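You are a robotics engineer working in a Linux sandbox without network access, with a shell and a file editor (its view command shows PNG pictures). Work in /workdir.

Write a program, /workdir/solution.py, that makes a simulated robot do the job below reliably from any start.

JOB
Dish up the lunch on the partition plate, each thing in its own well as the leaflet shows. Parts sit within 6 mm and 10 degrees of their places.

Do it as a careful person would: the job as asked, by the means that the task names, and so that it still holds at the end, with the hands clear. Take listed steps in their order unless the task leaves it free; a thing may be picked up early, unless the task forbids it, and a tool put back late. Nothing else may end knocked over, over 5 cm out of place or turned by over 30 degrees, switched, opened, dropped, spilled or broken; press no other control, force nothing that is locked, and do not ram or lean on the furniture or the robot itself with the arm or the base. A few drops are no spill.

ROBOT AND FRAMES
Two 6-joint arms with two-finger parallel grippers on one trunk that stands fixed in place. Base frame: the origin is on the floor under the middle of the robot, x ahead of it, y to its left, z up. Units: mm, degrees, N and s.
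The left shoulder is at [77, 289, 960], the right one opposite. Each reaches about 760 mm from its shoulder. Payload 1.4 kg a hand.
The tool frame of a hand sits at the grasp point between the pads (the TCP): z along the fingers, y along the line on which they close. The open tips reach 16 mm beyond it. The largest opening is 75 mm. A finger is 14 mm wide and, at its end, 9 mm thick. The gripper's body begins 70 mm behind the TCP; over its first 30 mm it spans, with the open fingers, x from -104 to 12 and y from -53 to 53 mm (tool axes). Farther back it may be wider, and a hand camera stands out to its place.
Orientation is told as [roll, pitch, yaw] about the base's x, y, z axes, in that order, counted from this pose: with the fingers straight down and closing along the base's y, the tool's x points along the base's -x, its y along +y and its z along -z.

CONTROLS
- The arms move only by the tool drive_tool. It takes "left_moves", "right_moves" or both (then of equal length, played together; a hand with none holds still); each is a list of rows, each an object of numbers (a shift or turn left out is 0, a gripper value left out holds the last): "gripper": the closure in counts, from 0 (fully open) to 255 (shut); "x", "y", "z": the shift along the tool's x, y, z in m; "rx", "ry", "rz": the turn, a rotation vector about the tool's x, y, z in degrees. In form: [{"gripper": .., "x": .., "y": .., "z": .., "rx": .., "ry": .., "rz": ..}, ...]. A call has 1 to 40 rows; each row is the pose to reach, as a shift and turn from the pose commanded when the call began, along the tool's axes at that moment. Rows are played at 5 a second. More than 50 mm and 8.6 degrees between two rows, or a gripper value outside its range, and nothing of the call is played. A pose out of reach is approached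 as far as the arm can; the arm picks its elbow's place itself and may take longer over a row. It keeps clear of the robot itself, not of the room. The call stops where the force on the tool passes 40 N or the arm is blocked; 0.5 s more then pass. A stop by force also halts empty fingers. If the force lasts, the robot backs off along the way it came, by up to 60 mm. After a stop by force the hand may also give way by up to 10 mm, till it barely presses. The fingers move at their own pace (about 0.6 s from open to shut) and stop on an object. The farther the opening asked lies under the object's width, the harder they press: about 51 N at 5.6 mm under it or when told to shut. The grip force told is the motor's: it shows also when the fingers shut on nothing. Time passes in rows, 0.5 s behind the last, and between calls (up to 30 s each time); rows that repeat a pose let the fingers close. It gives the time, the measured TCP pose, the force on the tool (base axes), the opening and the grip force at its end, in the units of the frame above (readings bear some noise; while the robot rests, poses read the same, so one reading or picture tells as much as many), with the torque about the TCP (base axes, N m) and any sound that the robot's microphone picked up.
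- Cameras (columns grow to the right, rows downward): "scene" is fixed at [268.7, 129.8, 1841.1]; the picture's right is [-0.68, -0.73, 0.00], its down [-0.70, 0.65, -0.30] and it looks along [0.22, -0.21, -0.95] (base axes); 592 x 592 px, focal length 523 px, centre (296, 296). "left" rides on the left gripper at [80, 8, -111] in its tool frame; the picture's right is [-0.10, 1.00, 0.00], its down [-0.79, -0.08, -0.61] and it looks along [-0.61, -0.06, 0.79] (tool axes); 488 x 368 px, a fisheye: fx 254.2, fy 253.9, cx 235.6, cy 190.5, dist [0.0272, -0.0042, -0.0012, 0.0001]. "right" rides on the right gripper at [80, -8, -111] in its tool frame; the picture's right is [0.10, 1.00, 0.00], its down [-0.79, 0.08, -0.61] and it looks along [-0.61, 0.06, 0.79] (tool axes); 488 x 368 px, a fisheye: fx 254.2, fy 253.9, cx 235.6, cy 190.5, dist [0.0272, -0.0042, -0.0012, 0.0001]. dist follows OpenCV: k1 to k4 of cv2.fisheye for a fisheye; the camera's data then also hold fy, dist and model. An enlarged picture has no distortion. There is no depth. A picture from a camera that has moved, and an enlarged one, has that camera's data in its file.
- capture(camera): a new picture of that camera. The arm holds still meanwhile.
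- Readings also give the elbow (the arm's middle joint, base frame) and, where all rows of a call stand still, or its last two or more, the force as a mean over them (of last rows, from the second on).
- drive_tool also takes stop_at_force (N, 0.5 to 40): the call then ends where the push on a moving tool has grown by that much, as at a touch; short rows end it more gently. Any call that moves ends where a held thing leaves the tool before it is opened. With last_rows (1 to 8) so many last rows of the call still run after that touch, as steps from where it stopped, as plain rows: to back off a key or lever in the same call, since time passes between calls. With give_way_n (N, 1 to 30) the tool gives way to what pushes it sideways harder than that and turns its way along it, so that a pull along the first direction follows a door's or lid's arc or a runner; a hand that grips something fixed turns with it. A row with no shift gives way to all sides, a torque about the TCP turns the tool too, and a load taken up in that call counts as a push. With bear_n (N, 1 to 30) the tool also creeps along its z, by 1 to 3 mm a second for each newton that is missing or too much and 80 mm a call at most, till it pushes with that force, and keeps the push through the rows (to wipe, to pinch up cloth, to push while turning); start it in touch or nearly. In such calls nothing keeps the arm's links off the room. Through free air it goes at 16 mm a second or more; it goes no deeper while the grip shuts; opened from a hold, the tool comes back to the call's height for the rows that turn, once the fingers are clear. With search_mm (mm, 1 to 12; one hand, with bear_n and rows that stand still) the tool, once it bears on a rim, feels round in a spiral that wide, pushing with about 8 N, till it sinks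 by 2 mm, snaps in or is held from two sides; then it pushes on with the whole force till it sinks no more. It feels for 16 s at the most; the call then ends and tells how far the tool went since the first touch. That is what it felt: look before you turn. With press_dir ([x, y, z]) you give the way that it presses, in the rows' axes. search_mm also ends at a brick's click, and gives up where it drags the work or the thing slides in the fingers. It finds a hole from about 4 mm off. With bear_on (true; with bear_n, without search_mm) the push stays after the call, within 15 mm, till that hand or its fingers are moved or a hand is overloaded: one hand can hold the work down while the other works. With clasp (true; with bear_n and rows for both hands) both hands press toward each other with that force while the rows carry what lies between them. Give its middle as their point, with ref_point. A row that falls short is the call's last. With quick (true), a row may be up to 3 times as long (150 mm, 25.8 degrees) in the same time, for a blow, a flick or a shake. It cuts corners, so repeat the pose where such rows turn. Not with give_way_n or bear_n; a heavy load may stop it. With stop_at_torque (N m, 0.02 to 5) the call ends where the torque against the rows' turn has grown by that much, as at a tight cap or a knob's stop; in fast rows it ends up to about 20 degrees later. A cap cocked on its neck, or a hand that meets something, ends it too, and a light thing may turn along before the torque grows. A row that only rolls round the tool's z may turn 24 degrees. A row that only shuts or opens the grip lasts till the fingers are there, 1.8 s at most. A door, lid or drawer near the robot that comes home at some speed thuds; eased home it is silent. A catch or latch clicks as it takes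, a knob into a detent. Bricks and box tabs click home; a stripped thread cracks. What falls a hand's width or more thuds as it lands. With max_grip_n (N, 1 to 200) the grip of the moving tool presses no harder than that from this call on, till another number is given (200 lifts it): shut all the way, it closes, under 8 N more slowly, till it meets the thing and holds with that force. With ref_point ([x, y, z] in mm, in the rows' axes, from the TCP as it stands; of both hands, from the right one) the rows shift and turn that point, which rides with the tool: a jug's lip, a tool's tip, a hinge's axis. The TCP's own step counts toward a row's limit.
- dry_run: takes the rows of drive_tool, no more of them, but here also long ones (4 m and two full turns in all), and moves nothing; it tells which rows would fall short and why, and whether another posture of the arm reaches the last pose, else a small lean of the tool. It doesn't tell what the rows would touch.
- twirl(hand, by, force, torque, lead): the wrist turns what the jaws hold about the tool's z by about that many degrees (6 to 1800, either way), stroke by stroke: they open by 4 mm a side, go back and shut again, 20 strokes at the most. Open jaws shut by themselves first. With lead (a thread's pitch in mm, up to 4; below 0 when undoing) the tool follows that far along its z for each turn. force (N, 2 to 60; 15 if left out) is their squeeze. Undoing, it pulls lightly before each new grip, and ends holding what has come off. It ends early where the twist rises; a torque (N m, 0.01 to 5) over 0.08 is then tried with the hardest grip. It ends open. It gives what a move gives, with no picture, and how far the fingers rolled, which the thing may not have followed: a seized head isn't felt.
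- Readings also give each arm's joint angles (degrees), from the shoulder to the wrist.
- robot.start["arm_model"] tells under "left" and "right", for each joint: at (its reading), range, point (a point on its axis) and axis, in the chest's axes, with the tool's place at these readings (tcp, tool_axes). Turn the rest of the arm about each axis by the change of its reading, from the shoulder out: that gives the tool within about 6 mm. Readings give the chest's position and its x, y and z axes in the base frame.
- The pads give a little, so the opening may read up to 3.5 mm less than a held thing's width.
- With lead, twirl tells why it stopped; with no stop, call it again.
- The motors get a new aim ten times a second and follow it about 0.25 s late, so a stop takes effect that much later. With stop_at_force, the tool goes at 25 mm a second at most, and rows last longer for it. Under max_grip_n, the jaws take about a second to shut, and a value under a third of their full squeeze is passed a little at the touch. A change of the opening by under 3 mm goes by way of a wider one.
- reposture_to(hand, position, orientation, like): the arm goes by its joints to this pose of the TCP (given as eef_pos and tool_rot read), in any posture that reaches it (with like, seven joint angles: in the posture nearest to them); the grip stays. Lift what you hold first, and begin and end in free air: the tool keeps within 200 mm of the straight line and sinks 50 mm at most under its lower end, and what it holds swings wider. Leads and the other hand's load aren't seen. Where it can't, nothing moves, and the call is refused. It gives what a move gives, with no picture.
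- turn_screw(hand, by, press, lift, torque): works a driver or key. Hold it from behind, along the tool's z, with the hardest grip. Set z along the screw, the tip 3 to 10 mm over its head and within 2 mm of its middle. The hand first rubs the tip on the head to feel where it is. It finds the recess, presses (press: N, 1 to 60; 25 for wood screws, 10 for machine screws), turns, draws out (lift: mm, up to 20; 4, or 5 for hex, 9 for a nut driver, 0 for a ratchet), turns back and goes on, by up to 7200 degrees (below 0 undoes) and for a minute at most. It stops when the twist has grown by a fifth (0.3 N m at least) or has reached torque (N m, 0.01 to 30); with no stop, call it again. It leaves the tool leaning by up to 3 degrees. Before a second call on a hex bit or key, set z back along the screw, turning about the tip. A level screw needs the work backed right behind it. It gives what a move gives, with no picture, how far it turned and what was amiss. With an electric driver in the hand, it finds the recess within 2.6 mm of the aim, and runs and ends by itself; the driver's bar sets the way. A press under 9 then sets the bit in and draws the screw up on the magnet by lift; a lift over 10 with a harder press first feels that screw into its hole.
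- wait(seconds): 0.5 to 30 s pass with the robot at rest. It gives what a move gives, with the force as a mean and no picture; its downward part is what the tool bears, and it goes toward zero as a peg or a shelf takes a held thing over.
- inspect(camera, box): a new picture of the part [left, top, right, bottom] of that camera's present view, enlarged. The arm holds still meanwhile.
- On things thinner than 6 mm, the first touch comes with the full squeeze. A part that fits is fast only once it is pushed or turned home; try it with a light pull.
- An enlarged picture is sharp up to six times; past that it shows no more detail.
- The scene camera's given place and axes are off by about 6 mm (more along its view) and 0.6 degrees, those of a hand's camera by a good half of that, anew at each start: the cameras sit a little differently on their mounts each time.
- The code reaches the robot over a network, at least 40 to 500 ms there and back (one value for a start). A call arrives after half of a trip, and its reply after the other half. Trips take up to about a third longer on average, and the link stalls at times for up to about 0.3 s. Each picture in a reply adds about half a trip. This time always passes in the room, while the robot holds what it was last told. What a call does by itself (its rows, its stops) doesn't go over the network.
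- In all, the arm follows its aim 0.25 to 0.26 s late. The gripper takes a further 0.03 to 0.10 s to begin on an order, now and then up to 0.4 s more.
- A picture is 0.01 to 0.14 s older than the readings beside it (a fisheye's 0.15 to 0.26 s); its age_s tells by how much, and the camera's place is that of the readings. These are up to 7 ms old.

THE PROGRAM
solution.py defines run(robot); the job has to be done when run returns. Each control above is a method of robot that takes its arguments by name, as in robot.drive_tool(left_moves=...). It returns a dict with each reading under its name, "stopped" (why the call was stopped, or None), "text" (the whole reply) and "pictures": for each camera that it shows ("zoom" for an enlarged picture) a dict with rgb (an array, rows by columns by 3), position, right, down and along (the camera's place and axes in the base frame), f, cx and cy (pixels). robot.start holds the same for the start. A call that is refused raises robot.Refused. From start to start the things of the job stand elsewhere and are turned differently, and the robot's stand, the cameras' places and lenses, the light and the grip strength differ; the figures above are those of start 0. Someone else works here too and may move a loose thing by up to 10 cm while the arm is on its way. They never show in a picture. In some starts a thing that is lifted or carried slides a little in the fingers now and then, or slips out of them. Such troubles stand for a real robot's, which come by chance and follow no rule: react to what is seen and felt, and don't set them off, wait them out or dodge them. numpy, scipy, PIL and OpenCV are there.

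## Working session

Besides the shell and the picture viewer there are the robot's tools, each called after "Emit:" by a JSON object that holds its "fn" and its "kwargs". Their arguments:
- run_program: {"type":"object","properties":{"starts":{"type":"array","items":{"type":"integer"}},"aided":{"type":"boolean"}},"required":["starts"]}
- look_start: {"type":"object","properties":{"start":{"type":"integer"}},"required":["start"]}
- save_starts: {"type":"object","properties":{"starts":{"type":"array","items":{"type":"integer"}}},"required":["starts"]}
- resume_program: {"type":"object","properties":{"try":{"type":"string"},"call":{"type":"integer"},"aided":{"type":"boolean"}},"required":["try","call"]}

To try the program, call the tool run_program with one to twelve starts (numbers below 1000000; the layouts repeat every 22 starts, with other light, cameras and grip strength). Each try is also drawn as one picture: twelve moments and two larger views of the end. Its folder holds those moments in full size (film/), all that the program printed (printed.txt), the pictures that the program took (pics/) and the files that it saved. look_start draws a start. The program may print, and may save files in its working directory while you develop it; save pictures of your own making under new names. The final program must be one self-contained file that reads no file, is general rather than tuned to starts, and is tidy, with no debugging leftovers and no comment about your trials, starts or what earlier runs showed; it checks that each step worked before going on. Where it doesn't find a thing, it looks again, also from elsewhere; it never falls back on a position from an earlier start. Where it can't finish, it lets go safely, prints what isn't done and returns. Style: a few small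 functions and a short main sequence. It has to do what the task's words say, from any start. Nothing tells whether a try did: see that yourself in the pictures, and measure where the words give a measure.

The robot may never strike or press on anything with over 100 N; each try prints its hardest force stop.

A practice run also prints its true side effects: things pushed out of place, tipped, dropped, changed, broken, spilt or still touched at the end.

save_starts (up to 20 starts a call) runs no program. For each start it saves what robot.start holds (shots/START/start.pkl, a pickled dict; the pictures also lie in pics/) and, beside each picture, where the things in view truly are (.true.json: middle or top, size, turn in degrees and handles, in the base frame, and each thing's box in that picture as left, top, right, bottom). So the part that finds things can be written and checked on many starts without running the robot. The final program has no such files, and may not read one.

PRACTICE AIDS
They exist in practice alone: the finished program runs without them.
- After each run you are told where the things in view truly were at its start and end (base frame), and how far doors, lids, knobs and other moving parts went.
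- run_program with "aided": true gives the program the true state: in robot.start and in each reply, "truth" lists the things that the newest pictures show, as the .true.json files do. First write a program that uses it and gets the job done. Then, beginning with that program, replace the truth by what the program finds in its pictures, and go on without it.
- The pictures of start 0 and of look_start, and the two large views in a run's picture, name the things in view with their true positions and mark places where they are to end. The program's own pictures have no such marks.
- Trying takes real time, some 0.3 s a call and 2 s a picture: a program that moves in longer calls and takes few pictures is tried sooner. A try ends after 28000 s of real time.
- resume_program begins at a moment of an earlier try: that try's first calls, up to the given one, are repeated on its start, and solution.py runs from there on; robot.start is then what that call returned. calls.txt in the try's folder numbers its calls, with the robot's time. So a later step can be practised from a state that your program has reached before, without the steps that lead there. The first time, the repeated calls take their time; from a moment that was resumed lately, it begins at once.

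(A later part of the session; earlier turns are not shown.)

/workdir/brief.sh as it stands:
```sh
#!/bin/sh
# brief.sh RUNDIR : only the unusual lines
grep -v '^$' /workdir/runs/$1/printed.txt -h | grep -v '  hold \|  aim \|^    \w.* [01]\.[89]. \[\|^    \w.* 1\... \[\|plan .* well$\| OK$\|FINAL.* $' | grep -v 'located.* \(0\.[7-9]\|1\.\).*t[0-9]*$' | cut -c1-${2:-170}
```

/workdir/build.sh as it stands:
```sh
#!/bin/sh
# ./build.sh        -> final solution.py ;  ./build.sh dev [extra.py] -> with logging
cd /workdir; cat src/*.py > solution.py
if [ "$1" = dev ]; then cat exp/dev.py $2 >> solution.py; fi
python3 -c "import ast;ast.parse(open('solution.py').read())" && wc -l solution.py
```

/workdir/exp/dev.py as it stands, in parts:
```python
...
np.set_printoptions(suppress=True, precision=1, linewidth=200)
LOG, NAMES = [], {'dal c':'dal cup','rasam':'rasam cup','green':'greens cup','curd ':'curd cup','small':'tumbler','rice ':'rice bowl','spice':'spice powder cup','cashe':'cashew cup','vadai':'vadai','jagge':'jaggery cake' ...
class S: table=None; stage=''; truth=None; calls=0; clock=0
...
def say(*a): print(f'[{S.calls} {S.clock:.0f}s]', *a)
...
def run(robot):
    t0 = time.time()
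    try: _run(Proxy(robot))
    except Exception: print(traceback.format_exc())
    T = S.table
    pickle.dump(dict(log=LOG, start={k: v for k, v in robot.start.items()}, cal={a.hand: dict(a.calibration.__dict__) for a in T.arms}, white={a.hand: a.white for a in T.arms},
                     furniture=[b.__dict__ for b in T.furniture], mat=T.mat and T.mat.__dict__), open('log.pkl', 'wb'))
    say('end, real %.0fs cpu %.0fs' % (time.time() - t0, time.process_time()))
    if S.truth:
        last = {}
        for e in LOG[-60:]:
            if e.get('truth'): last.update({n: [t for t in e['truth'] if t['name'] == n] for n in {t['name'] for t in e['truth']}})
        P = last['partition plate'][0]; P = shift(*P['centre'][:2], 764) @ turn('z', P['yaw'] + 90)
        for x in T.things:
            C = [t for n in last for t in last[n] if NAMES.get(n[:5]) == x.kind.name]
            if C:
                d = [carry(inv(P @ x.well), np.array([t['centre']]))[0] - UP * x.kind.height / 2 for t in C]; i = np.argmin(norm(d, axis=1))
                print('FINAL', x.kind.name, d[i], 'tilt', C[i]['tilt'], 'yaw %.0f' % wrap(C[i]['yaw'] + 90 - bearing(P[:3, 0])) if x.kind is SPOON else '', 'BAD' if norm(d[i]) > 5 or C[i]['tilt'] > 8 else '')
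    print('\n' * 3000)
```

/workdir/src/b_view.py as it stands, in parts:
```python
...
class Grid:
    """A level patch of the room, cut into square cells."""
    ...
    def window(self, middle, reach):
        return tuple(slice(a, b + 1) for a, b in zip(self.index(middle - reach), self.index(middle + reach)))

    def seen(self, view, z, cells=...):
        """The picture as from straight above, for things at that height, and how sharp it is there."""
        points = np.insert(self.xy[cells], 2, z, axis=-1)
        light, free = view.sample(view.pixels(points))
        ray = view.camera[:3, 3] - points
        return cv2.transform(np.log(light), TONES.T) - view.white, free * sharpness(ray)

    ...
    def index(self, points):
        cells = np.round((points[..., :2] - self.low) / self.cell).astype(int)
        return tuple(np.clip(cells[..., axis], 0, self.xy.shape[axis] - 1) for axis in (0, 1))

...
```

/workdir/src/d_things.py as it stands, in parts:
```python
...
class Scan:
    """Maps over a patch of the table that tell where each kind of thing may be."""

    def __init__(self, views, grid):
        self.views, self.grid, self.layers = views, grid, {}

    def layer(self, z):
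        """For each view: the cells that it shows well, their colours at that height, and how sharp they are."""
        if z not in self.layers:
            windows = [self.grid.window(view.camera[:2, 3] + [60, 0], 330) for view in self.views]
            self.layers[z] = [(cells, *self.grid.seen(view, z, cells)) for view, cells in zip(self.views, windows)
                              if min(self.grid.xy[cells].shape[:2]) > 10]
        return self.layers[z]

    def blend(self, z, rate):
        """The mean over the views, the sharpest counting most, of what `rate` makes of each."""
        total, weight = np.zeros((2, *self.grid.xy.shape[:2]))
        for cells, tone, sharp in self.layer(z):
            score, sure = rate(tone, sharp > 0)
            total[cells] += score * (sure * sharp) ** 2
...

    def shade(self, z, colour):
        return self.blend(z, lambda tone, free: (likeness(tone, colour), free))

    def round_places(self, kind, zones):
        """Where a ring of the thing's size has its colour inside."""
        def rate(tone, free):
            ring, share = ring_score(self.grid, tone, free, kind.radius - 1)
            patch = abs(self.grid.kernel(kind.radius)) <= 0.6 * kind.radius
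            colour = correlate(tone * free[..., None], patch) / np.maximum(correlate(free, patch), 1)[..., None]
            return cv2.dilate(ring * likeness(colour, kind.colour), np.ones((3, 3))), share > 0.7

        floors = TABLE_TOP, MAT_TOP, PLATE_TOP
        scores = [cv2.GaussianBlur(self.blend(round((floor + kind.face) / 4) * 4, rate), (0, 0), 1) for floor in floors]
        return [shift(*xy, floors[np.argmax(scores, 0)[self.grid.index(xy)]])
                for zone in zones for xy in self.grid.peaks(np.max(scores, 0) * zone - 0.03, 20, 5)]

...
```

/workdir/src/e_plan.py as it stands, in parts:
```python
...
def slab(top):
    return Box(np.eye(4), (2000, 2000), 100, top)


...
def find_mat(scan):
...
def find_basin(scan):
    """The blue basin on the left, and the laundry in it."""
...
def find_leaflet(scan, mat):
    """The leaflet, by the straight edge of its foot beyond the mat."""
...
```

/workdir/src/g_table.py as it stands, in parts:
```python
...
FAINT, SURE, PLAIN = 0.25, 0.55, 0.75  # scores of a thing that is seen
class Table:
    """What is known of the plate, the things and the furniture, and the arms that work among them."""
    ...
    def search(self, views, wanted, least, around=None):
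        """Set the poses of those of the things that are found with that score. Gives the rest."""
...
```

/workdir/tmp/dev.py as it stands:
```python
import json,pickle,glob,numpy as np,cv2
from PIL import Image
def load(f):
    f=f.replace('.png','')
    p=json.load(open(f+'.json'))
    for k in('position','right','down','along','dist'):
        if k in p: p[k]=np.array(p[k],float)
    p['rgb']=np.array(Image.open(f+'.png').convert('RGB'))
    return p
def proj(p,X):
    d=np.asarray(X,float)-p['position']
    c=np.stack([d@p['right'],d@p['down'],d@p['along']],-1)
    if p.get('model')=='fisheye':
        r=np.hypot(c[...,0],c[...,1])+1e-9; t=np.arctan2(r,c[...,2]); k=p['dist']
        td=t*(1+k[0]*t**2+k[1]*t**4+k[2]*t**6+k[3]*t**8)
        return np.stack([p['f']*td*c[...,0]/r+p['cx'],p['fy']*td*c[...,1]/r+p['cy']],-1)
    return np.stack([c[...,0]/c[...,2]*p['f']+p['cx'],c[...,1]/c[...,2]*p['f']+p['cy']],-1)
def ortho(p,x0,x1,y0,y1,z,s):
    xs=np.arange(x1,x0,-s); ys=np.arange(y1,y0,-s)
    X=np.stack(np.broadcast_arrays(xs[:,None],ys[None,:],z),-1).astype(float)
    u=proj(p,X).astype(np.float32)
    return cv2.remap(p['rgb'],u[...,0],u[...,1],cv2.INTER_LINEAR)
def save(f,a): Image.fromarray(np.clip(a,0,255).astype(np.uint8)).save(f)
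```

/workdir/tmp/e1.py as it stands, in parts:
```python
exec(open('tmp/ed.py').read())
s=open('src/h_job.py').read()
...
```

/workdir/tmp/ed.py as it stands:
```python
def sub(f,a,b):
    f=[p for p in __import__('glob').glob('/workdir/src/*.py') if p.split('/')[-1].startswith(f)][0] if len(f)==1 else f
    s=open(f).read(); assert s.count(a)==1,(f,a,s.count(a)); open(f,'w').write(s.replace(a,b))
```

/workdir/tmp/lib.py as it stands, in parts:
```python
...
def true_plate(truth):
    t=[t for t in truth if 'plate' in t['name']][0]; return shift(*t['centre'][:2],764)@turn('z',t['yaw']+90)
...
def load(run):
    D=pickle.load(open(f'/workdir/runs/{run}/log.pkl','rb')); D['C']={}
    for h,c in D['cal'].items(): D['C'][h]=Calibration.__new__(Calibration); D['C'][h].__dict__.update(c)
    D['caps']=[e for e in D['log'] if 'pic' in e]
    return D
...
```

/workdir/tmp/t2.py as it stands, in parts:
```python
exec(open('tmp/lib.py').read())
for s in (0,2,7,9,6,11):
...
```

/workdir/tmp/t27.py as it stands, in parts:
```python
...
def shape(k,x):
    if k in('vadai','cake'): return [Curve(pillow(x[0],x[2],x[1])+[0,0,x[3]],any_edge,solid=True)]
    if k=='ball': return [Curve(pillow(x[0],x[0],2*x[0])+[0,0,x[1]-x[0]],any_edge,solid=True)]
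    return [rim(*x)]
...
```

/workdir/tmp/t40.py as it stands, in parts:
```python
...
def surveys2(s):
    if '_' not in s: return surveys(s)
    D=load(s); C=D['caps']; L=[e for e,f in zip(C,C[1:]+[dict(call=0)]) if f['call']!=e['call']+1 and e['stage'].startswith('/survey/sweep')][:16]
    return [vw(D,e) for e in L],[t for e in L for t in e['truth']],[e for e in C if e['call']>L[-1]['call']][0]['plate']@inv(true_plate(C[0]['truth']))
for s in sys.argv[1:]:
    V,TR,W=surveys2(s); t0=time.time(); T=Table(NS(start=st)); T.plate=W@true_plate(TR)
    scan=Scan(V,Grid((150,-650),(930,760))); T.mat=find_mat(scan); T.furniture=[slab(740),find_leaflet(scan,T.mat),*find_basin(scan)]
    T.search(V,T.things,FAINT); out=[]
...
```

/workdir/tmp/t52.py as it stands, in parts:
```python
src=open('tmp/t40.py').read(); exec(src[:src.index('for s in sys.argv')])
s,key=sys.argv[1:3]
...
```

```bash
cd /workdir && cat runs/014_start*/printed.txt | sort | uniq -c; ls -la --time-style=full-iso runs/014_start*/ | grep -v '^d\|^total\|^$' | head -40; cat /sys/fs/cgroup/memory.max 2>/dev/null; dmesg 2>/dev/null | tail -3
```

```text
      1     cashew cup 0.89 [ 527.9 -463.2  760.9] t0 err [ 0.8 -0.7 -2.1] t0
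      1     cashew cup 1.05 [ 484.3 -264.9  759.6] t0 err [ 1.2 -1.5 -3.4] t0
      1     cashew cup 1.05 [ 484.8 -289.1  760.5] t0 err [ 0.6 -1.6 -2.5] t0
      1     curd cup 0.95 [237.4 441.8 767.5] t0 err [ 0.1  2.6 -1.5] t0
      1     curd cup 0.95 [258.2 320.6 766.7] t0 err [ 0.7  2.3 -2.3] t0
      1     curd cup 1.00 [263.4 446.1 767. ] t0 err [ 0.7  1.6 -2. ] t0
      1     dal cup 0.90 [607.6  88.4 756.9] t0 err [-1.3  0.5 -2.1] t0
      1     dal cup 0.95 [396.4 435.  766.6] t0 err [ 1.   0.9 -2.4] t0
      1     dal cup 1.07 [352.6 530.1 768. ] t0 err [ 1.2  1.3 -1. ] t0
      1     greens cup 0.96 [363.9 346.9 767.1] t0 err [ 0.2  1.2 -1.9] t0
      1     greens cup 0.96 [631.2 187.3 757.8] t0 err [-0.5 -0.  -1.2] t0
      1     greens cup 1.06 [390.  422.6 768.8] t0 err [ 1.   0.3 -0.2] t0
      1     jaggery cake 0.76 [ 227.4 -264.9  756.7] t0 err [ 0.3 -0.7  2.7] t17
      1     jaggery cake 0.78 [ 341.1 -364.8  751.7] t28 err [ 1.5 -3.6 -5.3] t26
      1     jaggery cake 0.98 [ 250.9 -439.4  756.8] t0 err [-0.3 -2.7 -1.2] t0
      1     jaggery cake 1.00 [ 354.  -273.   758.2] t0 err [-0.4 -0.7  0.2] t0
      1     jaggery cake 1.07 [ 399.9 -165.3  758.5] t0 err [ 0.3 -0.7  0.5] t0
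      1     jaggery cake 1.10 [ 388.7 -173.9  757.5] t0 err [-0.  -0.9 -0.5] t0
      1     rasam cup 0.80 [278.  227.8 767.7] t0 err [ 0.1  0.6 -1.3] t0
      1     rasam cup 0.83 [217.8 358.7 764.8] t20 err [-0.1  0.9 -0.2] t21
      1     rasam cup 0.97 [370.6 309.7 766.9] t0 err [ 0.5 -0.2 -2.1] t0
      1     rice bowl 0.98 [506.1 428.1 769.8] t0 err [ 0.7  0.5 -1.2] t0
      1     rice bowl 0.99 [513.7 337.2 769.2] t0 err [ 0.1  0.7 -1.8] t0
      1     rice bowl 0.99 [524.8 464.3 769.8] t0 err [ 1.4 -0.  -1.2] t0
      1     sesame ball 0.82 [ 441.1 -461.1  770.3] t36 err [-2.   1.8  4.3] t0
      1     sesame ball 0.82 [218.9 -98.3 755.8] t0 err [ 0.2 -1.  -0.2] t0
      1     sesame ball 0.95 [566.9 -54.9 761.9] t40 err [ 0.9  0.1 -4.1] t0
      1     sesame ball 0.96 [ 431.5 -377.3  767. ] t0 err [-1.2 -0.4  1. ] t0
      1     sesame ball 0.98 [ 258.4 -313.   764.3] t0 err [-0.  -1.3 -1.7] t0
      1     sesame ball 1.15 [ 311.9 -117.8  765.7] t0 err [-0.  -0.9 -0.3] t0
      1     spice powder cup 1.06 [ 473.8 -189.3  759.3] t0 err [ 0.1 -0.8 -3.7] t0
      1     spice powder cup 1.07 [ 469.7 -284.4  759.5] t0 err [ 0.4 -0.3 -3.5] t0
      1     spice powder cup 1.08 [ 492.5 -153.7  758.9] t0 err [ 1.  -0.5 -4.1] t0
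      1     spoon 1.12 [ 538.3 -345.2  756.9] t0 err [-0.5 -0.6 -0.1] t0
      1     spoon 1.13 [ 555.7 -254.7  756.5] t0 err [-0.4 -1.7 -0.5] t0
      1     spoon 1.18 [ 558.9 -184.9  756.4] t0 err [-0.1 -1.7 -0.6] t0
      1     tumbler 0.84 [639.7 310.5 765.7] t84 err [ 0.  -0.5  0.7] t85
      1     tumbler 0.98 [536.  294.6 786.6] t0 err [-0.1 -0.2 -0.4] t0
      1     tumbler 1.07 [396.  263.  786.1] t0 err [-0.1  0.6 -0.9] t0
      1     vadai 0.92 [ 448.3 -375.5  750.7] t20 err [ 3.6 -4.8 -5.3] t18
      1     vadai 1.02 [ 227.3 -204.9  751.8] t22 err [ 0.4 -1.  -5.2] t24
      1     vadai 1.08 [ 233.6 -264.5  757.9] t0 err [-0.8 -1.  -1.1] t0
      1     vadai 1.10 [ 344.8 -446.5  756.7] t0 err [ 0.6 -2.2 -2.3] t0
      1     vadai 1.13 [ 240.8 -189.5  758.3] t0 err [ 0.8 -1.6 -0.7] t0
      1     vadai 1.13 [ 331.9 -243.   757.7] t0 err [ 1.  -1.4 -1.3] t0
      1 [67 154s] sweep
      1 [68 150s] sweep
      1 [68 161s] plate [389.4 124.3 764.    0.    0.    0.8] [('left', 13, array([ 0.6, -0.3, -0.5,  0.5,  0.7,  0.2])), ('right', 14, array([ 1.2, -1.1, -0.2, -1.7, -1.2,  0.7]))]
      1 [68 161s] sweep
      1 [69 146s] plate [387.3  72.  764.    0.    0.    0.3] [('left', 13, array([-0.1, -0.4, -0.5,  0.6,  1.1,  0.6])), ('right', 13, array([ 0.4, -0.9, -0. , -0.5, -0.4, -0.4]))]
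      1 [69 146s] sweep
      1 [69 155s] sweep
      1 [69 156s] sweep
      1 [69 157s] sweep
      1 [69 166s] sweep
      1 [70 153s] sweep
      1 [70 167s] sweep
      1 [70 169s] plate [376.  -33.5 764.    0.    0.   -0.4] [('left', 13, array([-0. , -0.4, -0.4,  2.5, -0.2, -3.6])), ('right', 13, array([-0.2, -0.5,  0. ,  3.1, -0.8,  0.6]))]
      1 [70 169s] sweep
      1 [71 194s]   not seen rasam cup
      1 [72 190s]   not seen rasam cup
      1 [73 198s] located curd cup 0.80 [382.3 445.5 768.3] t0 err [ 0.4  2.1 -0.7] t0
      1 [74 187s]   plan left [395.8 436.  786.4] [-0.  0.  0.] well
      1 [74 187s] located dal cup 0.83 [395.8 436.  769. ] t0 err [ 0.5  1.9 -0. ] t0
      1 [75 184s] sweep
      1 [76 190s]   aim [-0.1  0.5  0.3]
      1 [77 208s]   not seen rasam cup
      1 [78 214s]   not seen sesame ball
      1 [79 204s]   not seen rasam cup
      1 [81 218s]   not seen rasam cup
      1 [83 198s]   hold 55.9 [ 0.8  0.2 16.9] 0.83 [395.7 437.2 792.4] t1 err [0.4 2.1 1.4] t0
      1 [83 214s]   not seen rasam cup
      1 [85 235s]   not seen rasam cup
      1 [87 211s]   hold 55.9 [ 0.6  0.2 15.6] 0.83 [484.2 216.7 825. ] t1 err [-0.3  0.1  1. ] t1
      1 [90 214s]   hold 55.9 [ 0.6  0.1 15.6] 0.83 [483.7 216.7 789.6] t0 err [ 0.8 -0.2  0.3] t1
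runs/014_start0/:
-rw-r--r--  1 agent agent    16 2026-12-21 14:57:48.607943253 +0000 printed.txt
-rw-r--r--  1 agent agent 75509 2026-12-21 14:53:13.113749996 +0000 solution.py
runs/014_start11/:
-rw-r--r--  1 agent agent  1655 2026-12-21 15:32:29.259943253 +0000 printed.txt
-rw-r--r--  1 agent agent 75509 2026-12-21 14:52:26.912975987 +0000 solution.py
runs/014_start12/:
-rw-r--r--  1 agent agent    16 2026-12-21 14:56:43.127943253 +0000 printed.txt
-rw-r--r--  1 agent agent 75509 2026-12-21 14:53:09.563241883 +0000 solution.py
runs/014_start13/:
-rw-r--r--  1 agent agent  1210 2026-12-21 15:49:07.039943253 +0000 printed.txt
-rw-r--r--  1 agent agent 75509 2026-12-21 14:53:56.488953929 +0000 solution.py
runs/014_start14/:
-rw-r--r--  1 agent agent    16 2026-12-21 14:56:36.243943253 +0000 printed.txt
-rw-r--r--  1 agent agent 75509 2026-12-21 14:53:12.532737118 +0000 solution.py
runs/014_start15/:
-rw-r--r--  1 agent agent    16 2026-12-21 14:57:33.355943253 +0000 printed.txt
-rw-r--r--  1 agent agent 75509 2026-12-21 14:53:47.868041785 +0000 solution.py
runs/014_start3/:
-rw-r--r--  1 agent agent   109 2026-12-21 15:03:27.135943253 +0000 printed.txt
-rw-r--r--  1 agent agent 75509 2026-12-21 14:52:26.574609901 +0000 solution.py
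runs/014_start4/:
-rw-r--r--  1 agent agent   140 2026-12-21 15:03:35.999943253 +0000 printed.txt
-rw-r--r--  1 agent agent 75509 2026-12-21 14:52:18.900403242 +0000 solution.py
runs/014_start5/:
-rw-r--r--  1 agent agent  1211 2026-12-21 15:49:01.327943253 +0000 printed.txt
-rw-r--r--  1 agent agent 75509 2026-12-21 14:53:58.426688838 +0000 solution.py
runs/014_start6/:
-rw-r--r--  1 agent agent    16 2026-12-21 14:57:42.819943253 +0000 printed.txt
-rw-r--r--  1 agent agent 75509 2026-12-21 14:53:54.269884218 +0000 solution.py
runs/014_start7/:
-rw-r--r--  1 agent agent   128 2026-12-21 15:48:32.523943253 +0000 printed.txt
-rw-r--r--  1 agent agent 75509 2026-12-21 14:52:27.661656304 +0000 solution.py
runs/014_start9/:
-rw-r--r--  1 agent agent    16 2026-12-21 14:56:24.927943253 +0000 printed.txt
-rw-r--r--  1 agent agent 75509 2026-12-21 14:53:01.225120966 +0000 solution.py
```

```bash
cd /workdir && grep -h 'end, real' runs/01[23]*/printed.txt; ps aux --sort=-rss | head -5; export OMP_NUM_THREADS=1; cat > tmp/t53.py <<'EOF'
import resource
src=open('tmp/t40.py').read(); exec(src[:src.index('for s in sys.argv')])
rss=lambda: resource.getrusage(resource.RUSAGE_SELF).ru_maxrss//1024
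print('import',rss())
V,TR,W=surveys2(sys.argv[1]); T=Table(NS(start=st)); T.plate=W@true_plate(TR); print('loaded',rss(),len(V))
import cProfile,pstats
pr=cProfile.Profile(); pr.enable()
scan=Scan(V,Grid((150,-650),(930,760))); T.mat=find_mat(scan); T.furniture=[slab(740),find_leaflet(scan,T.mat),*find_basin(scan)]
print('furniture',rss())
T.search(V,T.things,FAINT); print('search',rss())
pr.disable(); pstats.Stats(pr).sort_stats('cumtime').print_stats(22)
EOF
python3 tmp/t53.py 7 | cut -c1-150
```

```text
[1738 3176s] end, real 2684s cpu 219s
[760 1644s] end, real 1418s cpu 157s
[724 1834s] end, real 1539s cpu 223s
[2221 5370s] end, real 4331s cpu 661s
[866 1738s] end, real 1525s cpu 164s
USER       PID %CPU %MEM    VSZ   RSS TTY      STAT START   TIME COMMAND
root         1  3.4  0.2  64644 12176 ?        S<Ll 16:37   0:04 /process_api --firecracker-init --addr 0.0.0.0:2024 --max-ws-buffer-size 32768 --block-local-connections --log-vsock-port 5002 --control-vsock-port 5001 --listen-vsock-port 2024 --tcp-readiness-only --auth-required
agent      762  0.0  0.1   5652  4564 ?        Ss   16:38   0:00 bash /dev/fd/3
agent     1069  0.0  0.1   7112  4204 ?        R    16:39   0:00 ps aux --sort=-rss
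import 97
loaded 259 12
furniture 259
search 316
         5788113 function calls (5788103 primitive calls) in 45.736 seconds

   Ordered by: cumulative time
   List reduced from 355 to 22 due to restriction <22>

   ncalls  tottime  percall  cumtime  percall filename:lineno(function)
        1    0.001    0.001   44.657   44.657 /workdir/src/g_table.py:162(search)
        1    0.003    0.003   44.653   44.653 /workdir/src/g_table.py:146(finds)
       83    0.003    0.000   32.586    0.393 /workdir/src/d_things.py:195(examine)
       82    0.022    0.000   32.252    0.393 /workdir/src/d_things.py:170(fit_resting)
      461    1.452    0.003   32.009    0.069 /workdir/src/b_view.py:211(fit)
     7170    4.273    0.001   23.330    0.003 /workdir/src/b_view.py:179(match_edges)
       12    0.000    0.000   12.020    1.002 /workdir/src/d_things.py:258(guesses)
       39    0.301    0.008   11.728    0.301 /workdir/src/d_things.py:220(blend)
       11    0.009    0.001   11.378    1.034 /workdir/src/d_things.py:232(round_places)
       14    0.010    0.001   10.849    0.775 /workdir/src/b_view.py:236(fit_widely)
      396    0.384    0.001    9.084    0.023 /workdir/src/d_things.py:234(rate)
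     2052    0.033    0.000    6.996    0.003 /workdir/src/b_view.py:102(correlate)
     2052    6.831    0.003    6.831    0.003 {filter2D}
    42403    4.300    0.000    6.362    0.000 /workdir/src/b_view.py:45(pixels)
      396    0.536    0.001    5.009    0.013 /workdir/src/b_view.py:106(ring_score)
     9980    0.472    0.000    3.690    0.000 /workdir/src/b_view.py:166(trace)
    68527    2.442    0.000    2.442    0.000 {method 'reduce' of 'numpy.ufunc' objects}
    17150    0.044    0.000    2.438    0.000 /workdir/src/b_view.py:183(<genexpr>)
    13344    0.475    0.000    2.394    0.000 /workdir/src/b_view.py:162(shows)
       39    0.009    0.000    2.285    0.059 /workdir/src/d_things.py:212(layer)
      228    0.274    0.001    2.244    0.010 /workdir/src/b_view.py:80(seen)
```

```bash
cd /workdir && cat > tmp/e3.py <<'EOF'
exec(open('tmp/ed.py').read())
s=open('src/d_things.py').read()
a=s.index('    def __init__(self, views, grid):'); b=s.index('    def shade(')
s=s[:a]+'''    def __init__(self, views, grid):
        self.views, self.grid = views, grid

    def blend(self, z, rate):
        """The mean over the views, the sharpest counting most, of what `rate` makes of each at that height."""
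        total, weight = np.zeros((2, *self.grid.xy.shape[:2]))
        for view in self.views:
            cells = self.grid.window(view.camera[:2, 3] + [60, 0], 330)
            if min(total[cells].shape) > 10:
                tone, sharp = self.grid.seen(view, z, cells)
                score, sure = rate(tone, sharp > 0)
                total[cells] += score * (sure * sharp) ** 2
                weight[cells] += (sure * sharp) ** 2
        return total / (weight + 0.005)

'''+s[b:]
open('src/d_things.py','w').write(s)
sub('d','self.blend(round((floor + kind.face) / 4) * 4, rate)','self.blend(floor + kind.face, rate)')
sub('exp/dev.py','''LOG, NAMES = [], {''','''class Log:
    n = 0; tail = []
    def append(s, e):
        with open('log_%02d.pkl' % (s.n // 60), 'ab') as f: pickle.dump(e, f)
        s.n += 'pic' in e; s.tail = s.tail[-59:] + [dict(truth=e.get('truth'))]
LOG, NAMES = Log(), {''')
sub('exp/dev.py','pickle.dump(dict(log=LOG, start','pickle.dump(dict(start')
sub('exp/dev.py','for e in LOG[-60:]:','for e in LOG.tail:')
sub('exp/dev.py',"say('end, real %.0fs cpu %.0fs' % (time.time() - t0, time.process_time()))","say('end, real %.0fs cpu %.0fs rss %d' % (time.time() - t0, time.process_time(), __import__('resource').getrusage(0).ru_maxrss // 1024))")
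sub('tmp/lib.py','''D['C']={}
    for h,c in D['cal'].items()''','''D['C']={}; D['log']=[]
    for f in sorted(glob.glob(f'/workdir/runs/{run}/log_*.pkl')):
        with open(f,'rb') as F:
            while F.peek(1): D['log'].append(pickle.load(F))
    for h,c in D['cal'].items()''')
EOF
python3 tmp/e3.py && ./build.sh dev
export OMP_NUM_THREADS=1; python3 tmp/t53.py 7 | head -6; python3 tmp/t40.py 6
```

```text
1555 solution.py
import 97
loaded 259 12
furniture 259
search 259
         5833425 function calls (5833415 primitive calls) in 41.972 seconds

6 rasam 0.70 [ 0  2 -2] t18/19 | tumbl 0.71 [ 1  0 -3] t84/85 37s
```

Emit:
{"fn": "run_program", "kwargs": {"starts": [0,4,6,7,9,11], "aided": true}}

```text
start 0: the program ran to its end; ended at 2872 s after 1128 calls; force stops 0; side effects: none; picture: runs/015_start0/film.png
truly, at the start (base frame, mm): partition plate middle [543.0, -30.0, 757.0], turned -90.0 degrees; dal cup middle [540.0, 367.0, 769.0], turned 5.0 degrees; rasam cup middle [419.0, 220.0, 769.0], turned 176.0 degrees; greens cup middle [551.0, 239.0, 769.0], turned -99.0 degrees; curd cup middle [434.0, 361.0, 769.0], turned -113.0 degrees; small tumbler middle [784.0, 233.0, 766.0], turned -43.0 degrees; rice bowl middle [719.0, 346.0, 771.0], turned -173.0 degrees; spice powder cup middle [639.0, -279.0, 763.0], turned -90.0 degrees; cashew cup middle [641.0, -443.0, 763.0], turned 130.0 degrees; vadai middle [392.0, -297.0, 759.0], turned 2.0 degrees; jaggery cake middle [417.0, -409.0, 758.0], turned -114.0 degrees; sesame ball middle [425.0, -483.0, 756.0], turned -62.0 degrees; vadai middle [528.0, -444.0, 759.0], turned 88.0 degrees; jaggery cake middle [544.0, -275.0, 758.0], turned -90.0 degrees; sesame ball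 middle [481.0, -334.0, 766.0], turned -97.0 degrees; blue-handled spoon middle [586.0, -354.0, 757.0], turned 173.0 degrees
truly, at the end (base frame, mm): partition plate middle [543.0, -30.0, 757.0], turned -90.0 degrees; dal cup middle [642.0, 116.0, 773.0], turned -107.0 degrees; rasam cup middle [640.0, 43.0, 773.0], turned 68.0 degrees; greens cup middle [643.0, -30.0, 773.0], turned -143.0 degrees; curd cup middle [643.0, -102.0, 773.0], turned -7.0 degrees; small tumbler middle [520.0, -34.0, 779.0], turned -13.0 degrees; rice bowl middle [738.0, 345.0, 771.0], turned -171.0 degrees; spice powder cup middle [569.0, -166.0, 767.0], turned -102.0 degrees; cashew cup middle [494.0, -165.0, 767.0], turned 127.0 degrees; vadai middle [565.0, 104.0, 763.0], turned 101.0 degrees; jaggery cake middle [490.0, 106.0, 762.0], turned 14.0 degrees; sesame ball middle [432.0, 105.0, 770.0], turned -69.0 degrees; vadai middle [566.0, 105.0, 782.0], turned 55.0 degrees; jaggery cake middle [493.0, 106.0, 778.0], turned -142.0 degrees; sesame ball middle [433.0, -165.0, 770.0], turned 11.0 degrees; blue-handled spoon middle [430.0, -27.0, 761.0], turned -90.0 degrees

start 4: the program ran to its end; ended at 2111 s after 941 calls; force stops 0; side effects: none; picture: runs/015_start4/film.png
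truly, at the start (base frame, mm): partition plate middle [490.0, 70.0, 757.0], turned -90.0 degrees; dal cup middle [451.0, 413.0, 769.0], turned 56.0 degrees; rasam cup middle [323.0, 306.0, 766.0], turned 54.0 degrees; greens cup middle [551.0, 391.0, 769.0], turned -176.0 degrees; curd cup middle [325.0, 446.0, 766.0], turned -153.0 degrees; small tumbler middle [738.0, 203.0, 777.0], turned 74.0 degrees; rice bowl middle [675.0, 373.0, 771.0], turned -25.0 degrees; spice powder cup middle [591.0, -168.0, 763.0], turned -173.0 degrees; cashew cup middle [618.0, -354.0, 763.0], turned -167.0 degrees; vadai middle [324.0, -190.0, 756.0], turned 123.0 degrees; jaggery cake middle [408.0, -375.0, 754.0], turned -2.0 degrees; sesame ball middle [465.0, -242.0, 766.0], turned -90.0 degrees; vadai middle [490.0, -310.0, 759.0], turned -90.0 degrees; jaggery cake middle [490.0, -175.0, 758.0], turned -90.0 degrees; sesame ball middle [319.0, -262.0, 756.0], turned -152.0 degrees; blue-handled spoon middle [655.0, -240.0, 757.0], turned -90.0 degrees
truly, at the end (base frame, mm): partition plate middle [489.0, 72.0, 757.0], turned -90.0 degrees; dal cup middle [589.0, 216.0, 773.0], turned 37.0 degrees; rasam cup middle [323.0, 306.0, 765.0], turned 54.0 degrees; greens cup middle [590.0, 73.0, 773.0], turned 151.0 degrees; curd cup middle [587.0, -1.0, 773.0], turned 53.0 degrees; small tumbler middle [588.0, -71.0, 791.0], turned 54.0 degrees; rice bowl middle [478.0, 71.0, 775.0], turned -12.0 degrees; spice powder cup middle [515.0, -64.0, 767.0], turned 146.0 degrees; cashew cup middle [439.0, -62.0, 767.0], turned 175.0 degrees; vadai middle [516.0, 207.0, 782.0], turned -75.0 degrees; jaggery cake middle [439.0, 206.0, 778.0], turned 93.0 degrees; sesame ball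 middle [379.0, 208.0, 770.0], turned -149.0 degrees; vadai middle [514.0, 206.0, 763.0], turned 137.0 degrees; jaggery cake middle [440.0, 207.0, 762.0], turned -120.0 degrees; sesame ball middle [379.0, -63.0, 770.0], turned 139.0 degrees; blue-handled spoon middle [380.0, 73.0, 761.0], turned -90.0 degrees

start 6: the program ran to its end; ended at 2405 s after 988 calls; force stops 0; side effects: none; picture: runs/015_start6/film.png
truly, at the start (base frame, mm): partition plate middle [390.0, 20.0, 757.0], turned -90.0 degrees; dal cup middle [398.0, 373.0, 769.0], turned 170.0 degrees; rasam cup middle [219.0, 260.0, 765.0], turned -42.0 degrees; greens cup middle [434.0, 253.0, 769.0], turned -157.0 degrees; curd cup middle [272.0, 419.0, 769.0], turned -49.0 degrees; small tumbler middle [653.0, 77.0, 766.0], turned -87.0 degrees; rice bowl middle [622.0, 295.0, 766.0], turned -88.0 degrees; spice powder cup middle [507.0, -255.0, 763.0], turned -1.0 degrees; cashew cup middle [485.0, -340.0, 763.0], turned -90.0 degrees; vadai middle [355.0, -210.0, 759.0], turned 144.0 degrees; jaggery cake middle [297.0, -399.0, 758.0], turned -98.0 degrees; sesame ball middle [219.0, -262.0, 756.0], turned 55.0 degrees; vadai middle [445.0, -427.0, 755.0], turned -159.0 degrees; jaggery cake middle [405.0, -323.0, 758.0], turned -1.0 degrees; sesame ball middle [294.0, -317.0, 766.0], turned 145.0 degrees; blue-handled spoon middle [551.0, -386.0, 757.0], turned 83.0 degrees
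truly, at the end (base frame, mm): partition plate middle [390.0, 20.0, 757.0], turned -90.0 degrees; dal cup middle [490.0, 164.0, 773.0], turned 110.0 degrees; rasam cup middle [219.0, 260.0, 765.0], turned -42.0 degrees; greens cup middle [490.0, 19.0, 773.0], turned -138.0 degrees; curd cup middle [489.0, -54.0, 773.0], turned 160.0 degrees; small tumbler middle [490.0, -126.0, 791.0], turned -77.0 degrees; rice bowl middle [379.0, 20.0, 775.0], turned -44.0 degrees; spice powder cup middle [416.0, -115.0, 767.0], turned -131.0 degrees; cashew cup middle [340.0, -115.0, 767.0], turned 29.0 degrees; vadai middle [414.0, 156.0, 763.0], turned 84.0 degrees; jaggery cake middle [337.0, 156.0, 778.0], turned 43.0 degrees; sesame ball middle [280.0, -115.0, 770.0], turned 35.0 degrees; vadai middle [413.0, 155.0, 782.0], turned -28.0 degrees; jaggery cake middle [339.0, 156.0, 762.0], turned 129.0 degrees; sesame ball middle [276.0, 156.0, 770.0], turned 5.0 degrees; blue-handled spoon middle [278.0, 21.0, 761.0], turned -90.0 degrees

start 7: the program ran to its end; ended at 2071 s after 868 calls; force stops 0; side effects: none; picture: runs/015_start7/film.png
truly, at the start (base frame, mm): partition plate middle [390.0, 70.0, 757.0], turned -90.0 degrees; dal cup middle [542.0, 319.0, 769.0], turned -79.0 degrees; rasam cup middle [264.0, 338.0, 769.0], turned 85.0 degrees; greens cup middle [401.0, 313.0, 769.0], turned -39.0 degrees; curd cup middle [385.0, 439.0, 769.0], turned 154.0 degrees; small tumbler middle [567.0, 215.0, 787.0], turned 178.0 degrees; rice bowl middle [510.0, 425.0, 771.0], turned -90.0 degrees; spice powder cup middle [485.0, -180.0, 763.0], turned -90.0 degrees; cashew cup middle [397.0, -351.0, 763.0], turned -152.0 degrees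; vadai middle [310.0, -220.0, 759.0], turned 112.0 degrees; jaggery cake middle [314.0, -323.0, 758.0], turned -78.0 degrees; sesame ball middle [210.0, -223.0, 756.0], turned -141.0 degrees; vadai middle [502.0, -374.0, 755.0], turned -175.0 degrees; jaggery cake middle [390.0, -175.0, 758.0], turned -90.0 degrees; sesame ball middle [465.0, -265.0, 766.0], turned -4.0 degrees; blue-handled spoon middle [555.0, -240.0, 757.0], turned -90.0 degrees
truly, at the end (base frame, mm): partition plate middle [394.0, 73.0, 757.0], turned -91.0 degrees; dal cup middle [495.0, 215.0, 773.0], turned -9.0 degrees; rasam cup middle [493.0, 143.0, 773.0], turned 75.0 degrees; greens cup middle [493.0, 73.0, 773.0], turned -70.0 degrees; curd cup middle [490.0, -2.0, 773.0], turned 74.0 degrees; small tumbler middle [490.0, -73.0, 791.0], turned 92.0 degrees; rice bowl middle [382.0, 73.0, 775.0], turned -111.0 degrees; spice powder cup middle [416.0, -62.0, 767.0], turned 80.0 degrees; cashew cup middle [339.0, -60.0, 767.0], turned 8.0 degrees; vadai middle [419.0, 208.0, 763.0], turned 152.0 degrees; jaggery cake middle [344.0, 209.0, 778.0], turned -114.0 degrees; sesame ball middle [210.0, -223.0, 756.0], turned -141.0 degrees; vadai middle [421.0, 208.0, 782.0], turned -95.0 degrees; jaggery cake middle [346.0, 208.0, 762.0], turned -108.0 degrees; sesame ball middle [284.0, 212.0, 770.0], turned 65.0 degrees; blue-handled spoon middle [283.0, 74.0, 761.0], turned -92.0 degrees

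start 9: the program ran to its end; ended at 1290 s after 532 calls; force stops 0; side effects: none; picture: runs/015_start9/film.png
truly, at the start (base frame, mm): partition plate middle [402.0, -88.0, 757.0], turned 178.0 degrees; dal cup middle [523.0, 120.0, 769.0], turned 112.0 degrees; rasam cup middle [280.0, 154.0, 769.0], turned -127.0 degrees; greens cup middle [513.0, 217.0, 769.0], turned 174.0 degrees; curd cup middle [251.0, 334.0, 769.0], turned 146.0 degrees; small tumbler middle [649.0, 89.0, 777.0], turned -171.0 degrees; rice bowl middle [505.0, 326.0, 771.0], turned -89.0 degrees; spice powder cup middle [487.0, -280.0, 763.0], turned -89.0 degrees; cashew cup middle [407.0, -379.0, 763.0], turned -117.0 degrees; vadai middle [292.0, -277.0, 759.0], turned -89.0 degrees; jaggery cake middle [247.0, -425.0, 758.0], turned 58.0 degrees; sesame ball middle [222.0, -344.0, 756.0], turned 44.0 degrees; vadai middle [407.0, -474.0, 756.0], turned 19.0 degrees; jaggery cake middle [392.0, -276.0, 758.0], turned -89.0 degrees; sesame ball middle [331.0, -424.0, 766.0], turned -93.0 degrees; blue-handled spoon middle [558.0, -339.0, 757.0], turned -89.0 degrees
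truly, at the end (base frame, mm): partition plate middle [403.0, -88.0, 757.0], turned 178.0 degrees; dal cup middle [544.0, -192.0, 773.0], turned 10.0 degrees; rasam cup middle [471.0, -191.0, 773.0], turned 167.0 degrees; greens cup middle [400.0, -187.0, 773.0], turned 80.0 degrees; curd cup middle [326.0, -185.0, 773.0], turned 12.0 degrees; small tumbler middle [256.0, -180.0, 791.0], turned 86.0 degrees; rice bowl middle [403.0, -76.0, 775.0], turned -148.0 degrees; spice powder cup middle [266.0, -107.0, 767.0], turned 47.0 degrees; cashew cup middle [270.0, -32.0, 767.0], turned -90.0 degrees; vadai middle [535.0, -117.0, 763.0], turned -122.0 degrees; jaggery cake middle [536.0, -40.0, 778.0], turned -155.0 degrees; sesame ball middle [272.0, 31.0, 770.0], turned 170.0 degrees; vadai middle [534.0, -115.0, 782.0], turned 168.0 degrees; jaggery cake middle [537.0, -42.0, 762.0], turned -133.0 degrees; sesame ball middle [541.0, 21.0, 770.0], turned 86.0 degrees; blue-handled spoon middle [409.0, 23.0, 761.0], turned 177.0 degrees

start 11: the program ran to its end; ended at 1250 s after 557 calls; force stops 0; side effects: none; picture: runs/015_start11/film.png
truly, at the start (base frame, mm): partition plate middle [390.0, 70.0, 757.0], turned -90.0 degrees; dal cup middle [400.0, 432.0, 769.0], turned 145.0 degrees; rasam cup middle [374.0, 308.0, 769.0], turned 3.0 degrees; greens cup middle [635.0, 184.0, 759.0], turned 35.0 degrees; curd cup middle [242.0, 438.0, 769.0], turned 84.0 degrees; small tumbler middle [540.0, 292.0, 787.0], turned 2.0 degrees; rice bowl middle [510.0, 425.0, 771.0], turned -90.0 degrees; spice powder cup middle [475.0, -191.0, 763.0], turned 112.0 degrees; cashew cup middle [485.0, -290.0, 763.0], turned -90.0 degrees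; vadai middle [228.0, -205.0, 757.0], turned -136.0 degrees; jaggery cake middle [340.0, -363.0, 757.0], turned -137.0 degrees; sesame ball middle [568.0, -58.0, 766.0], turned 138.0 degrees; vadai middle [445.0, -373.0, 756.0], turned -54.0 degrees; jaggery cake middle [390.0, -175.0, 758.0], turned -90.0 degrees; sesame ball middle [259.0, -313.0, 766.0], turned 37.0 degrees; blue-handled spoon middle [557.0, -256.0, 757.0], turned -101.0 degrees
truly, at the end (base frame, mm): partition plate middle [390.0, 70.0, 757.0], turned -90.0 degrees; dal cup middle [487.0, 214.0, 773.0], turned 36.0 degrees; rasam cup middle [487.0, 143.0, 773.0], turned -177.0 degrees; greens cup middle [488.0, 69.0, 773.0], turned -34.0 degrees; curd cup middle [488.0, -2.0, 773.0], turned -116.0 degrees; small tumbler middle [489.0, -74.0, 791.0], turned -119.0 degrees; rice bowl middle [379.0, 70.0, 775.0], turned -90.0 degrees; spice powder cup middle [416.0, -65.0, 767.0], turned -64.0 degrees; cashew cup middle [339.0, -63.0, 767.0], turned 38.0 degrees; vadai middle [415.0, 206.0, 763.0], turned -125.0 degrees; jaggery cake middle [341.0, 206.0, 778.0], turned -7.0 degrees; sesame ball middle [568.0, -58.0, 766.0], turned 138.0 degrees; vadai middle [414.0, 206.0, 782.0], turned 36.0 degrees; jaggery cake middle [340.0, 207.0, 762.0], turned -73.0 degrees; sesame ball middle [276.0, 206.0, 770.0], turned -113.0 degrees; blue-handled spoon middle [277.0, 68.0, 761.0], turned -91.0 degrees
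```

```bash
cd /workdir; for s in 0 4 6; do echo "=== $s"; ./brief.sh 015_start$s | uniq -f2 | head -50; done
```

```text
=== 0
[76 186s] sweep
[128 343s] located jaggery cake 0.65 [ 506.7 -295.   762.2] t18 err [-0.2 -1.2  4.2] t0
[165 418s] sweep
[170 437s]   not seen sesame ball
[218 539s] sweep
[223 561s] plate [516.9 -48.2 763.3   0.1   0.2  -2.4] [('left', 14, array([-3.1, -0.3, -0.6,  1.8,  0.9,  3. ])), ('right', 12, array([-3.3,  0.2,  0.2,  9.4,  2.2, -1.7
[229 584s]   plan left [737.7 200.  769.5] [  2.5 -54.8   0.8] rest [-21.8  34.7  13.2] -75
[255 645s]   not seen tumbler
[300 761s] sweep
[306 795s]   not seen tumbler
[343 948s] located tumbler 0.55 [ 779.8 -368.1  773. ] t84 err [ 264.7 -318.4   -5.8] t85
tumbler: no grip has room and is in reach
[436 1177s]   plan left [428.8 348.7 786.7] [ -0.  -0. -90.] rest [-100.   95.    0.] 0
[461 1218s] located curd cup 0.63 [423.3  48.7 784. ] t0 err [ 0.3 -0.4  0.1] t0 off [-198.   165.6   10. ] NOT
[488 1288s]   not seen tumbler
[499 1331s] located tumbler 0.64 [ 774.3 -371.6  775.3] t88 err [ 259.1 -324.7   -3.6] t85
tumbler: no grip has room and is in reach
rice bowl: it is not seen in the fingers
sesame ball: stopped in row 18 (right hand): the held thing left the tool; the commanded pose is now the measured one
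[988 2465s] inspected ['dal cup', 'rasam cup', 'tumbler', 'rice bowl', 'sesame ball']
[993 2483s] located tumbler 0.57 [ 775.4 -371.9  774.7] t86 err [ 270.7 -333.9   -4.6] t85
tumbler: no grip has room and is in reach
[1009 2552s] located tumbler 0.56 [ 774.3 -372.6  774.8] t86 err [ 271.2 -334.4   -5. ] t85
tumbler: no grip has room and is in reach
rice bowl: it is not seen in the fingers
[1123 2851s] located rice bowl 0.57 [731.  317.3 769.7] t14 err [ 2.   2.3 -1.3] t14
rice bowl: no grip has room and is in reach
Not done: the tumbler is not seen in its well.
Not done: the rice bowl is not seen in its well.
[1128 2872s] end, real 2401s cpu 347s rss 226
FINAL tumbler [-122.3  140.   -12.8] tilt 85  BAD
FINAL rice bowl [207.5 375.   -4. ] tilt 14  BAD
=== 4
[68 155s] sweep
[72 195s]   not seen rasam cup
[131 317s] sweep
[135 328s]   not seen rasam cup
[180 414s] sweep
[184 428s]   not seen rasam cup
[195 454s] located rasam cup None
[195 454s] plate [483.6  78.9 764.    0.    0.    0.9] [('left', 14, array([ 1.8, -0.5, -0.5,  2.1, -2.2,  2.4])), ('right', 14, array([ 0.2, -1. , -0.2, -0.3,  1.9,  4.1
    dal cup 0.77 [440.5 421.4 770.4] t0 err [1.5 0.3 1.4] t0
    rasam cup None
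    jaggery cake 0.79 [ 409.9 -370.8  748.9] t12 err [ 1.  -3.4 -5.1] t16
[255 572s] sweep
[259 585s]   not seen rasam cup
[304 670s] sweep
[308 682s]   not seen rasam cup
[352 768s] sweep
[356 781s]   not seen rasam cup
[367 805s] located rasam cup None
greens cup: stopped in row 5 (left hand): the held thing left the tool; the commanded pose is now the measured one
[541 1222s]   plan right [ 488.7 -303.3  767.5] [ -0.   0. -70.] rest [-100.  -95.    0.] 0
[564 1272s] located vadai 1.07 [387.6 -15.2 774.8] t0 err [0.9 0.2 0.5] t0 off [-123.4 -228.8   10. ] NOT
[678 1552s] located jaggery cake 1.19 [427.8 214.3 778.1] t0 err [-1.2 -0.2 -0. ] t0 off [-4.2  0.2 -0. ] NOT
[793 1810s] inspected ['rasam cup']
[827 1876s] sweep
[831 1889s]   not seen rasam cup
[876 1974s] sweep
[880 1984s]   not seen rasam cup
[925 2069s] sweep
[929 2082s]   not seen rasam cup
[940 2107s] located rasam cup None
Not done: the rasam cup is not seen in its well.
[941 2111s] end, real 1783s cpu 189s rss 229
FINAL rasam cup [-265.3  162.    -8.2] tilt 22  BAD
=== 6
[69 169s] sweep
[73 210s]   not seen rasam cup
[134 352s] sweep
[138 365s]   not seen rasam cup
[182 462s] sweep
[186 477s]   not seen rasam cup
[197 507s] located rasam cup None
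[197 507s] plate [387.6  21.8 764.    0.    0.   -0.1] [('left', 13, array([-0.2, -0.4, -0.2, -0.1,  0.5,  4.2])), ('right', 13, array([-0.4, -0.4, -0.7,  0.6,  0.4,  5.2
    rasam cup None
    tumbler 0.77 [650.7  79.3 764.1] t85 err [-0.   0.9 -1.9] t85
[202 525s]   plan left [646.   78.1 768.2] [ -1.2 -46.5  -3.1] rest [-21.8  34.7  13.2] -75
[228 587s] located tumbler 0.82 [375.3  17.7 780.5] t86 err [ 0.4 -0.1 -0.2] t85 off [-111.9  140.9  -11.9] NOT
[289 716s] sweep
[293 731s]   not seen rasam cup
[339 826s] sweep
[343 839s]   not seen rasam cup
[389 936s] sweep
[393 950s]   not seen rasam cup
[404 979s] located rasam cup None
[468 1130s] located tumbler 0.81 [375.3  17.8 780.3] t86 err [ 1.  -0.1 -0.2] t85 off [-111.3  140.9  -11.9] NOT
[673 1651s] located vadai 1.20 [408.7 158.4 782.1] t0 err [ 1.2 -0.5  0.5] t0 off [-4.   1.1 -0. ] NOT
sesame ball: it is not where it was
[837 2067s] inspected ['rasam cup']
[871 2137s] sweep
[875 2150s]   not seen rasam cup
[922 2247s] sweep
[926 2259s]   not seen rasam cup
[972 2356s] sweep
[976 2370s]   not seen rasam cup
[987 2400s] located rasam cup None
Not done: the rasam cup is not seen in its well.
[988 2405s] end, real 2099s cpu 219s rss 228
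FINAL rasam cup [-270.3  168.    -8.2] tilt 19  BAD
```

```bash
cd /workdir && for s in 7 9 11; do echo "=== $s"; ./brief.sh 015_start$s | uniq -f2 | head -50; done
```

```text
=== 7
[68 159s] sweep
[73 204s] plate [392.5  74.7 764.    0.    0.    0.9] [('left', 13, array([ 0.3, -0.7, -0.2, -0.5,  1.9, -0.3])), ('right', 13, array([ 1.3, -0.9, -0.3, -2.2, -2.1,  1. ]
    curd cup 0.76 [383.2 445.7 766. ] t0 err [ 1.5  2.2 -3. ] t0
    sesame ball 0.55 [ 218.6 -221.9  755.4] t0 err [ 1.5 -0.8 -0.6] t0
rice bowl: it is not seen in the fingers
[484 1130s] located vadai 1.02 [415.9 210.9 781.6] t0 err [0.5 0.4 0.5] t0 off [-5.4 -1.7 -0. ] NOT
[595 1382s] located sesame ball 0.74 [282.9 214.6 779.9] t99 err [-2.1 -2.2  5.8] t0 off [-2.6 -0.1  5.8] NOT
sesame ball: no grip has room and is in reach
[599 1395s]   not seen sesame ball
[605 1410s] located sesame ball 0.57 [ 217.9 -222.6  757.8] t0 err [ 4.2 -4.  -0.6] t0
sesame ball: it is not where it was
[640 1499s] located sesame ball 0.58 [ 215.9 -222.7  760.3] t0 err [-0.1 -0.5  4.3] t0
sesame ball: it is not where it was
[662 1552s] located sesame ball 0.56 [ 216.7 -222.6  758.8] t0 err [0.8 0.  2.8] t0
sesame ball: it is not where it was
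[715 1678s] inspected ['jaggery cake', 'sesame ball', 'sesame ball']
[719 1691s] located jaggery cake 1.08 [350.5 214.3 778.7] t0 err [-2.  -0.4  0. ] t0 off [3.6 2.  0. ] NOT
sesame ball: it is not where it was
[785 1845s]   not seen sesame ball
sesame ball: it is not where it was
[815 1926s] located sesame ball 0.62 [ 216.4 -222.5  759.6] t0 err [-0.  -0.6  3.6] t0
sesame ball: it is not where it was
[826 1953s]   not seen sesame ball
[832 1968s] located sesame ball 0.63 [ 218.1 -222.   758.5] t0 err [2.9 0.4 2.5] t0
sesame ball: it is not where it was
[854 2029s]   not seen sesame ball
sesame ball: it is not where it was
Not done: the sesame ball is not seen in its well.
[868 2071s] end, real 1885s cpu 258s rss 226
FINAL sesame ball [ -66.8 -164.2  -14. ] tilt 0  BAD
=== 9
[69 160s] sweep
[73 203s] located tumbler 0.69 [657.6  78.8 774.8] t0 err [-1.   0.5 -2.2] t0
[73 203s] plate [407.2 -92.4 764.   -0.   -0.  -93.5] [('left', 13, array([-2. , -0.8, -0.8, -2.9,  2.9, -0.8])), ('right', 14, array([-1.9, -0.8,  0.1, -0.6,  1.8,  3. ]
    greens cup 0.78 [524.4 210.9 767.4] t0 err [-1.6  1.2 -1.6] t0
    tumbler 0.69 [657.6  78.8 774.8] t0 err [-1.   0.5 -2.2] t0
rasam cup: it is not where it was
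[523 1254s] inspected ['tumbler', 'jaggery cake']
[532 1290s] end, real 1161s cpu 140s rss 227
=== 11
[70 149s] sweep
[70 149s] plate [387.2  71.8 764.    0.    0.    0.3] [('left', 13, array([-0.1, -0.4, -0.5,  0.7,  1.1,  0.6])), ('right', 13, array([ 0.3, -1. ,  0. , -0.5, -0.3, -0.3]
[321 714s]   plan right [ 228.7 -203.5  767. ] [0.7 2.9 0.1] rest [-100.  -95.    0.] 0
[344 756s] located vadai 1.15 [288.3 -17.4 774.7] t0 err [-0.5  0.4  0.5] t0 off [-125.9 -224.6   10. ] NOT
[429 947s] located vadai 1.16 [408.  204.7 781.8] t0 err [ 0.6 -0.8  0.5] t0 off [-4.2 -1.7 -0. ] NOT
[543 1208s] located sesame ball 0.65 [566.  -57.4 765.6] t82 err [-0.1 -1.3  0.1] t0
sesame ball: no grip has room and is in reach
[551 1226s] inspected ['sesame ball']
sesame ball: no grip has room and is in reach
Not done: the sesame ball is not seen in its well.
[557 1250s] end, real 1146s cpu 140s rss 226
FINAL sesame ball [ -2. 271.   0.] tilt 0  BAD
```

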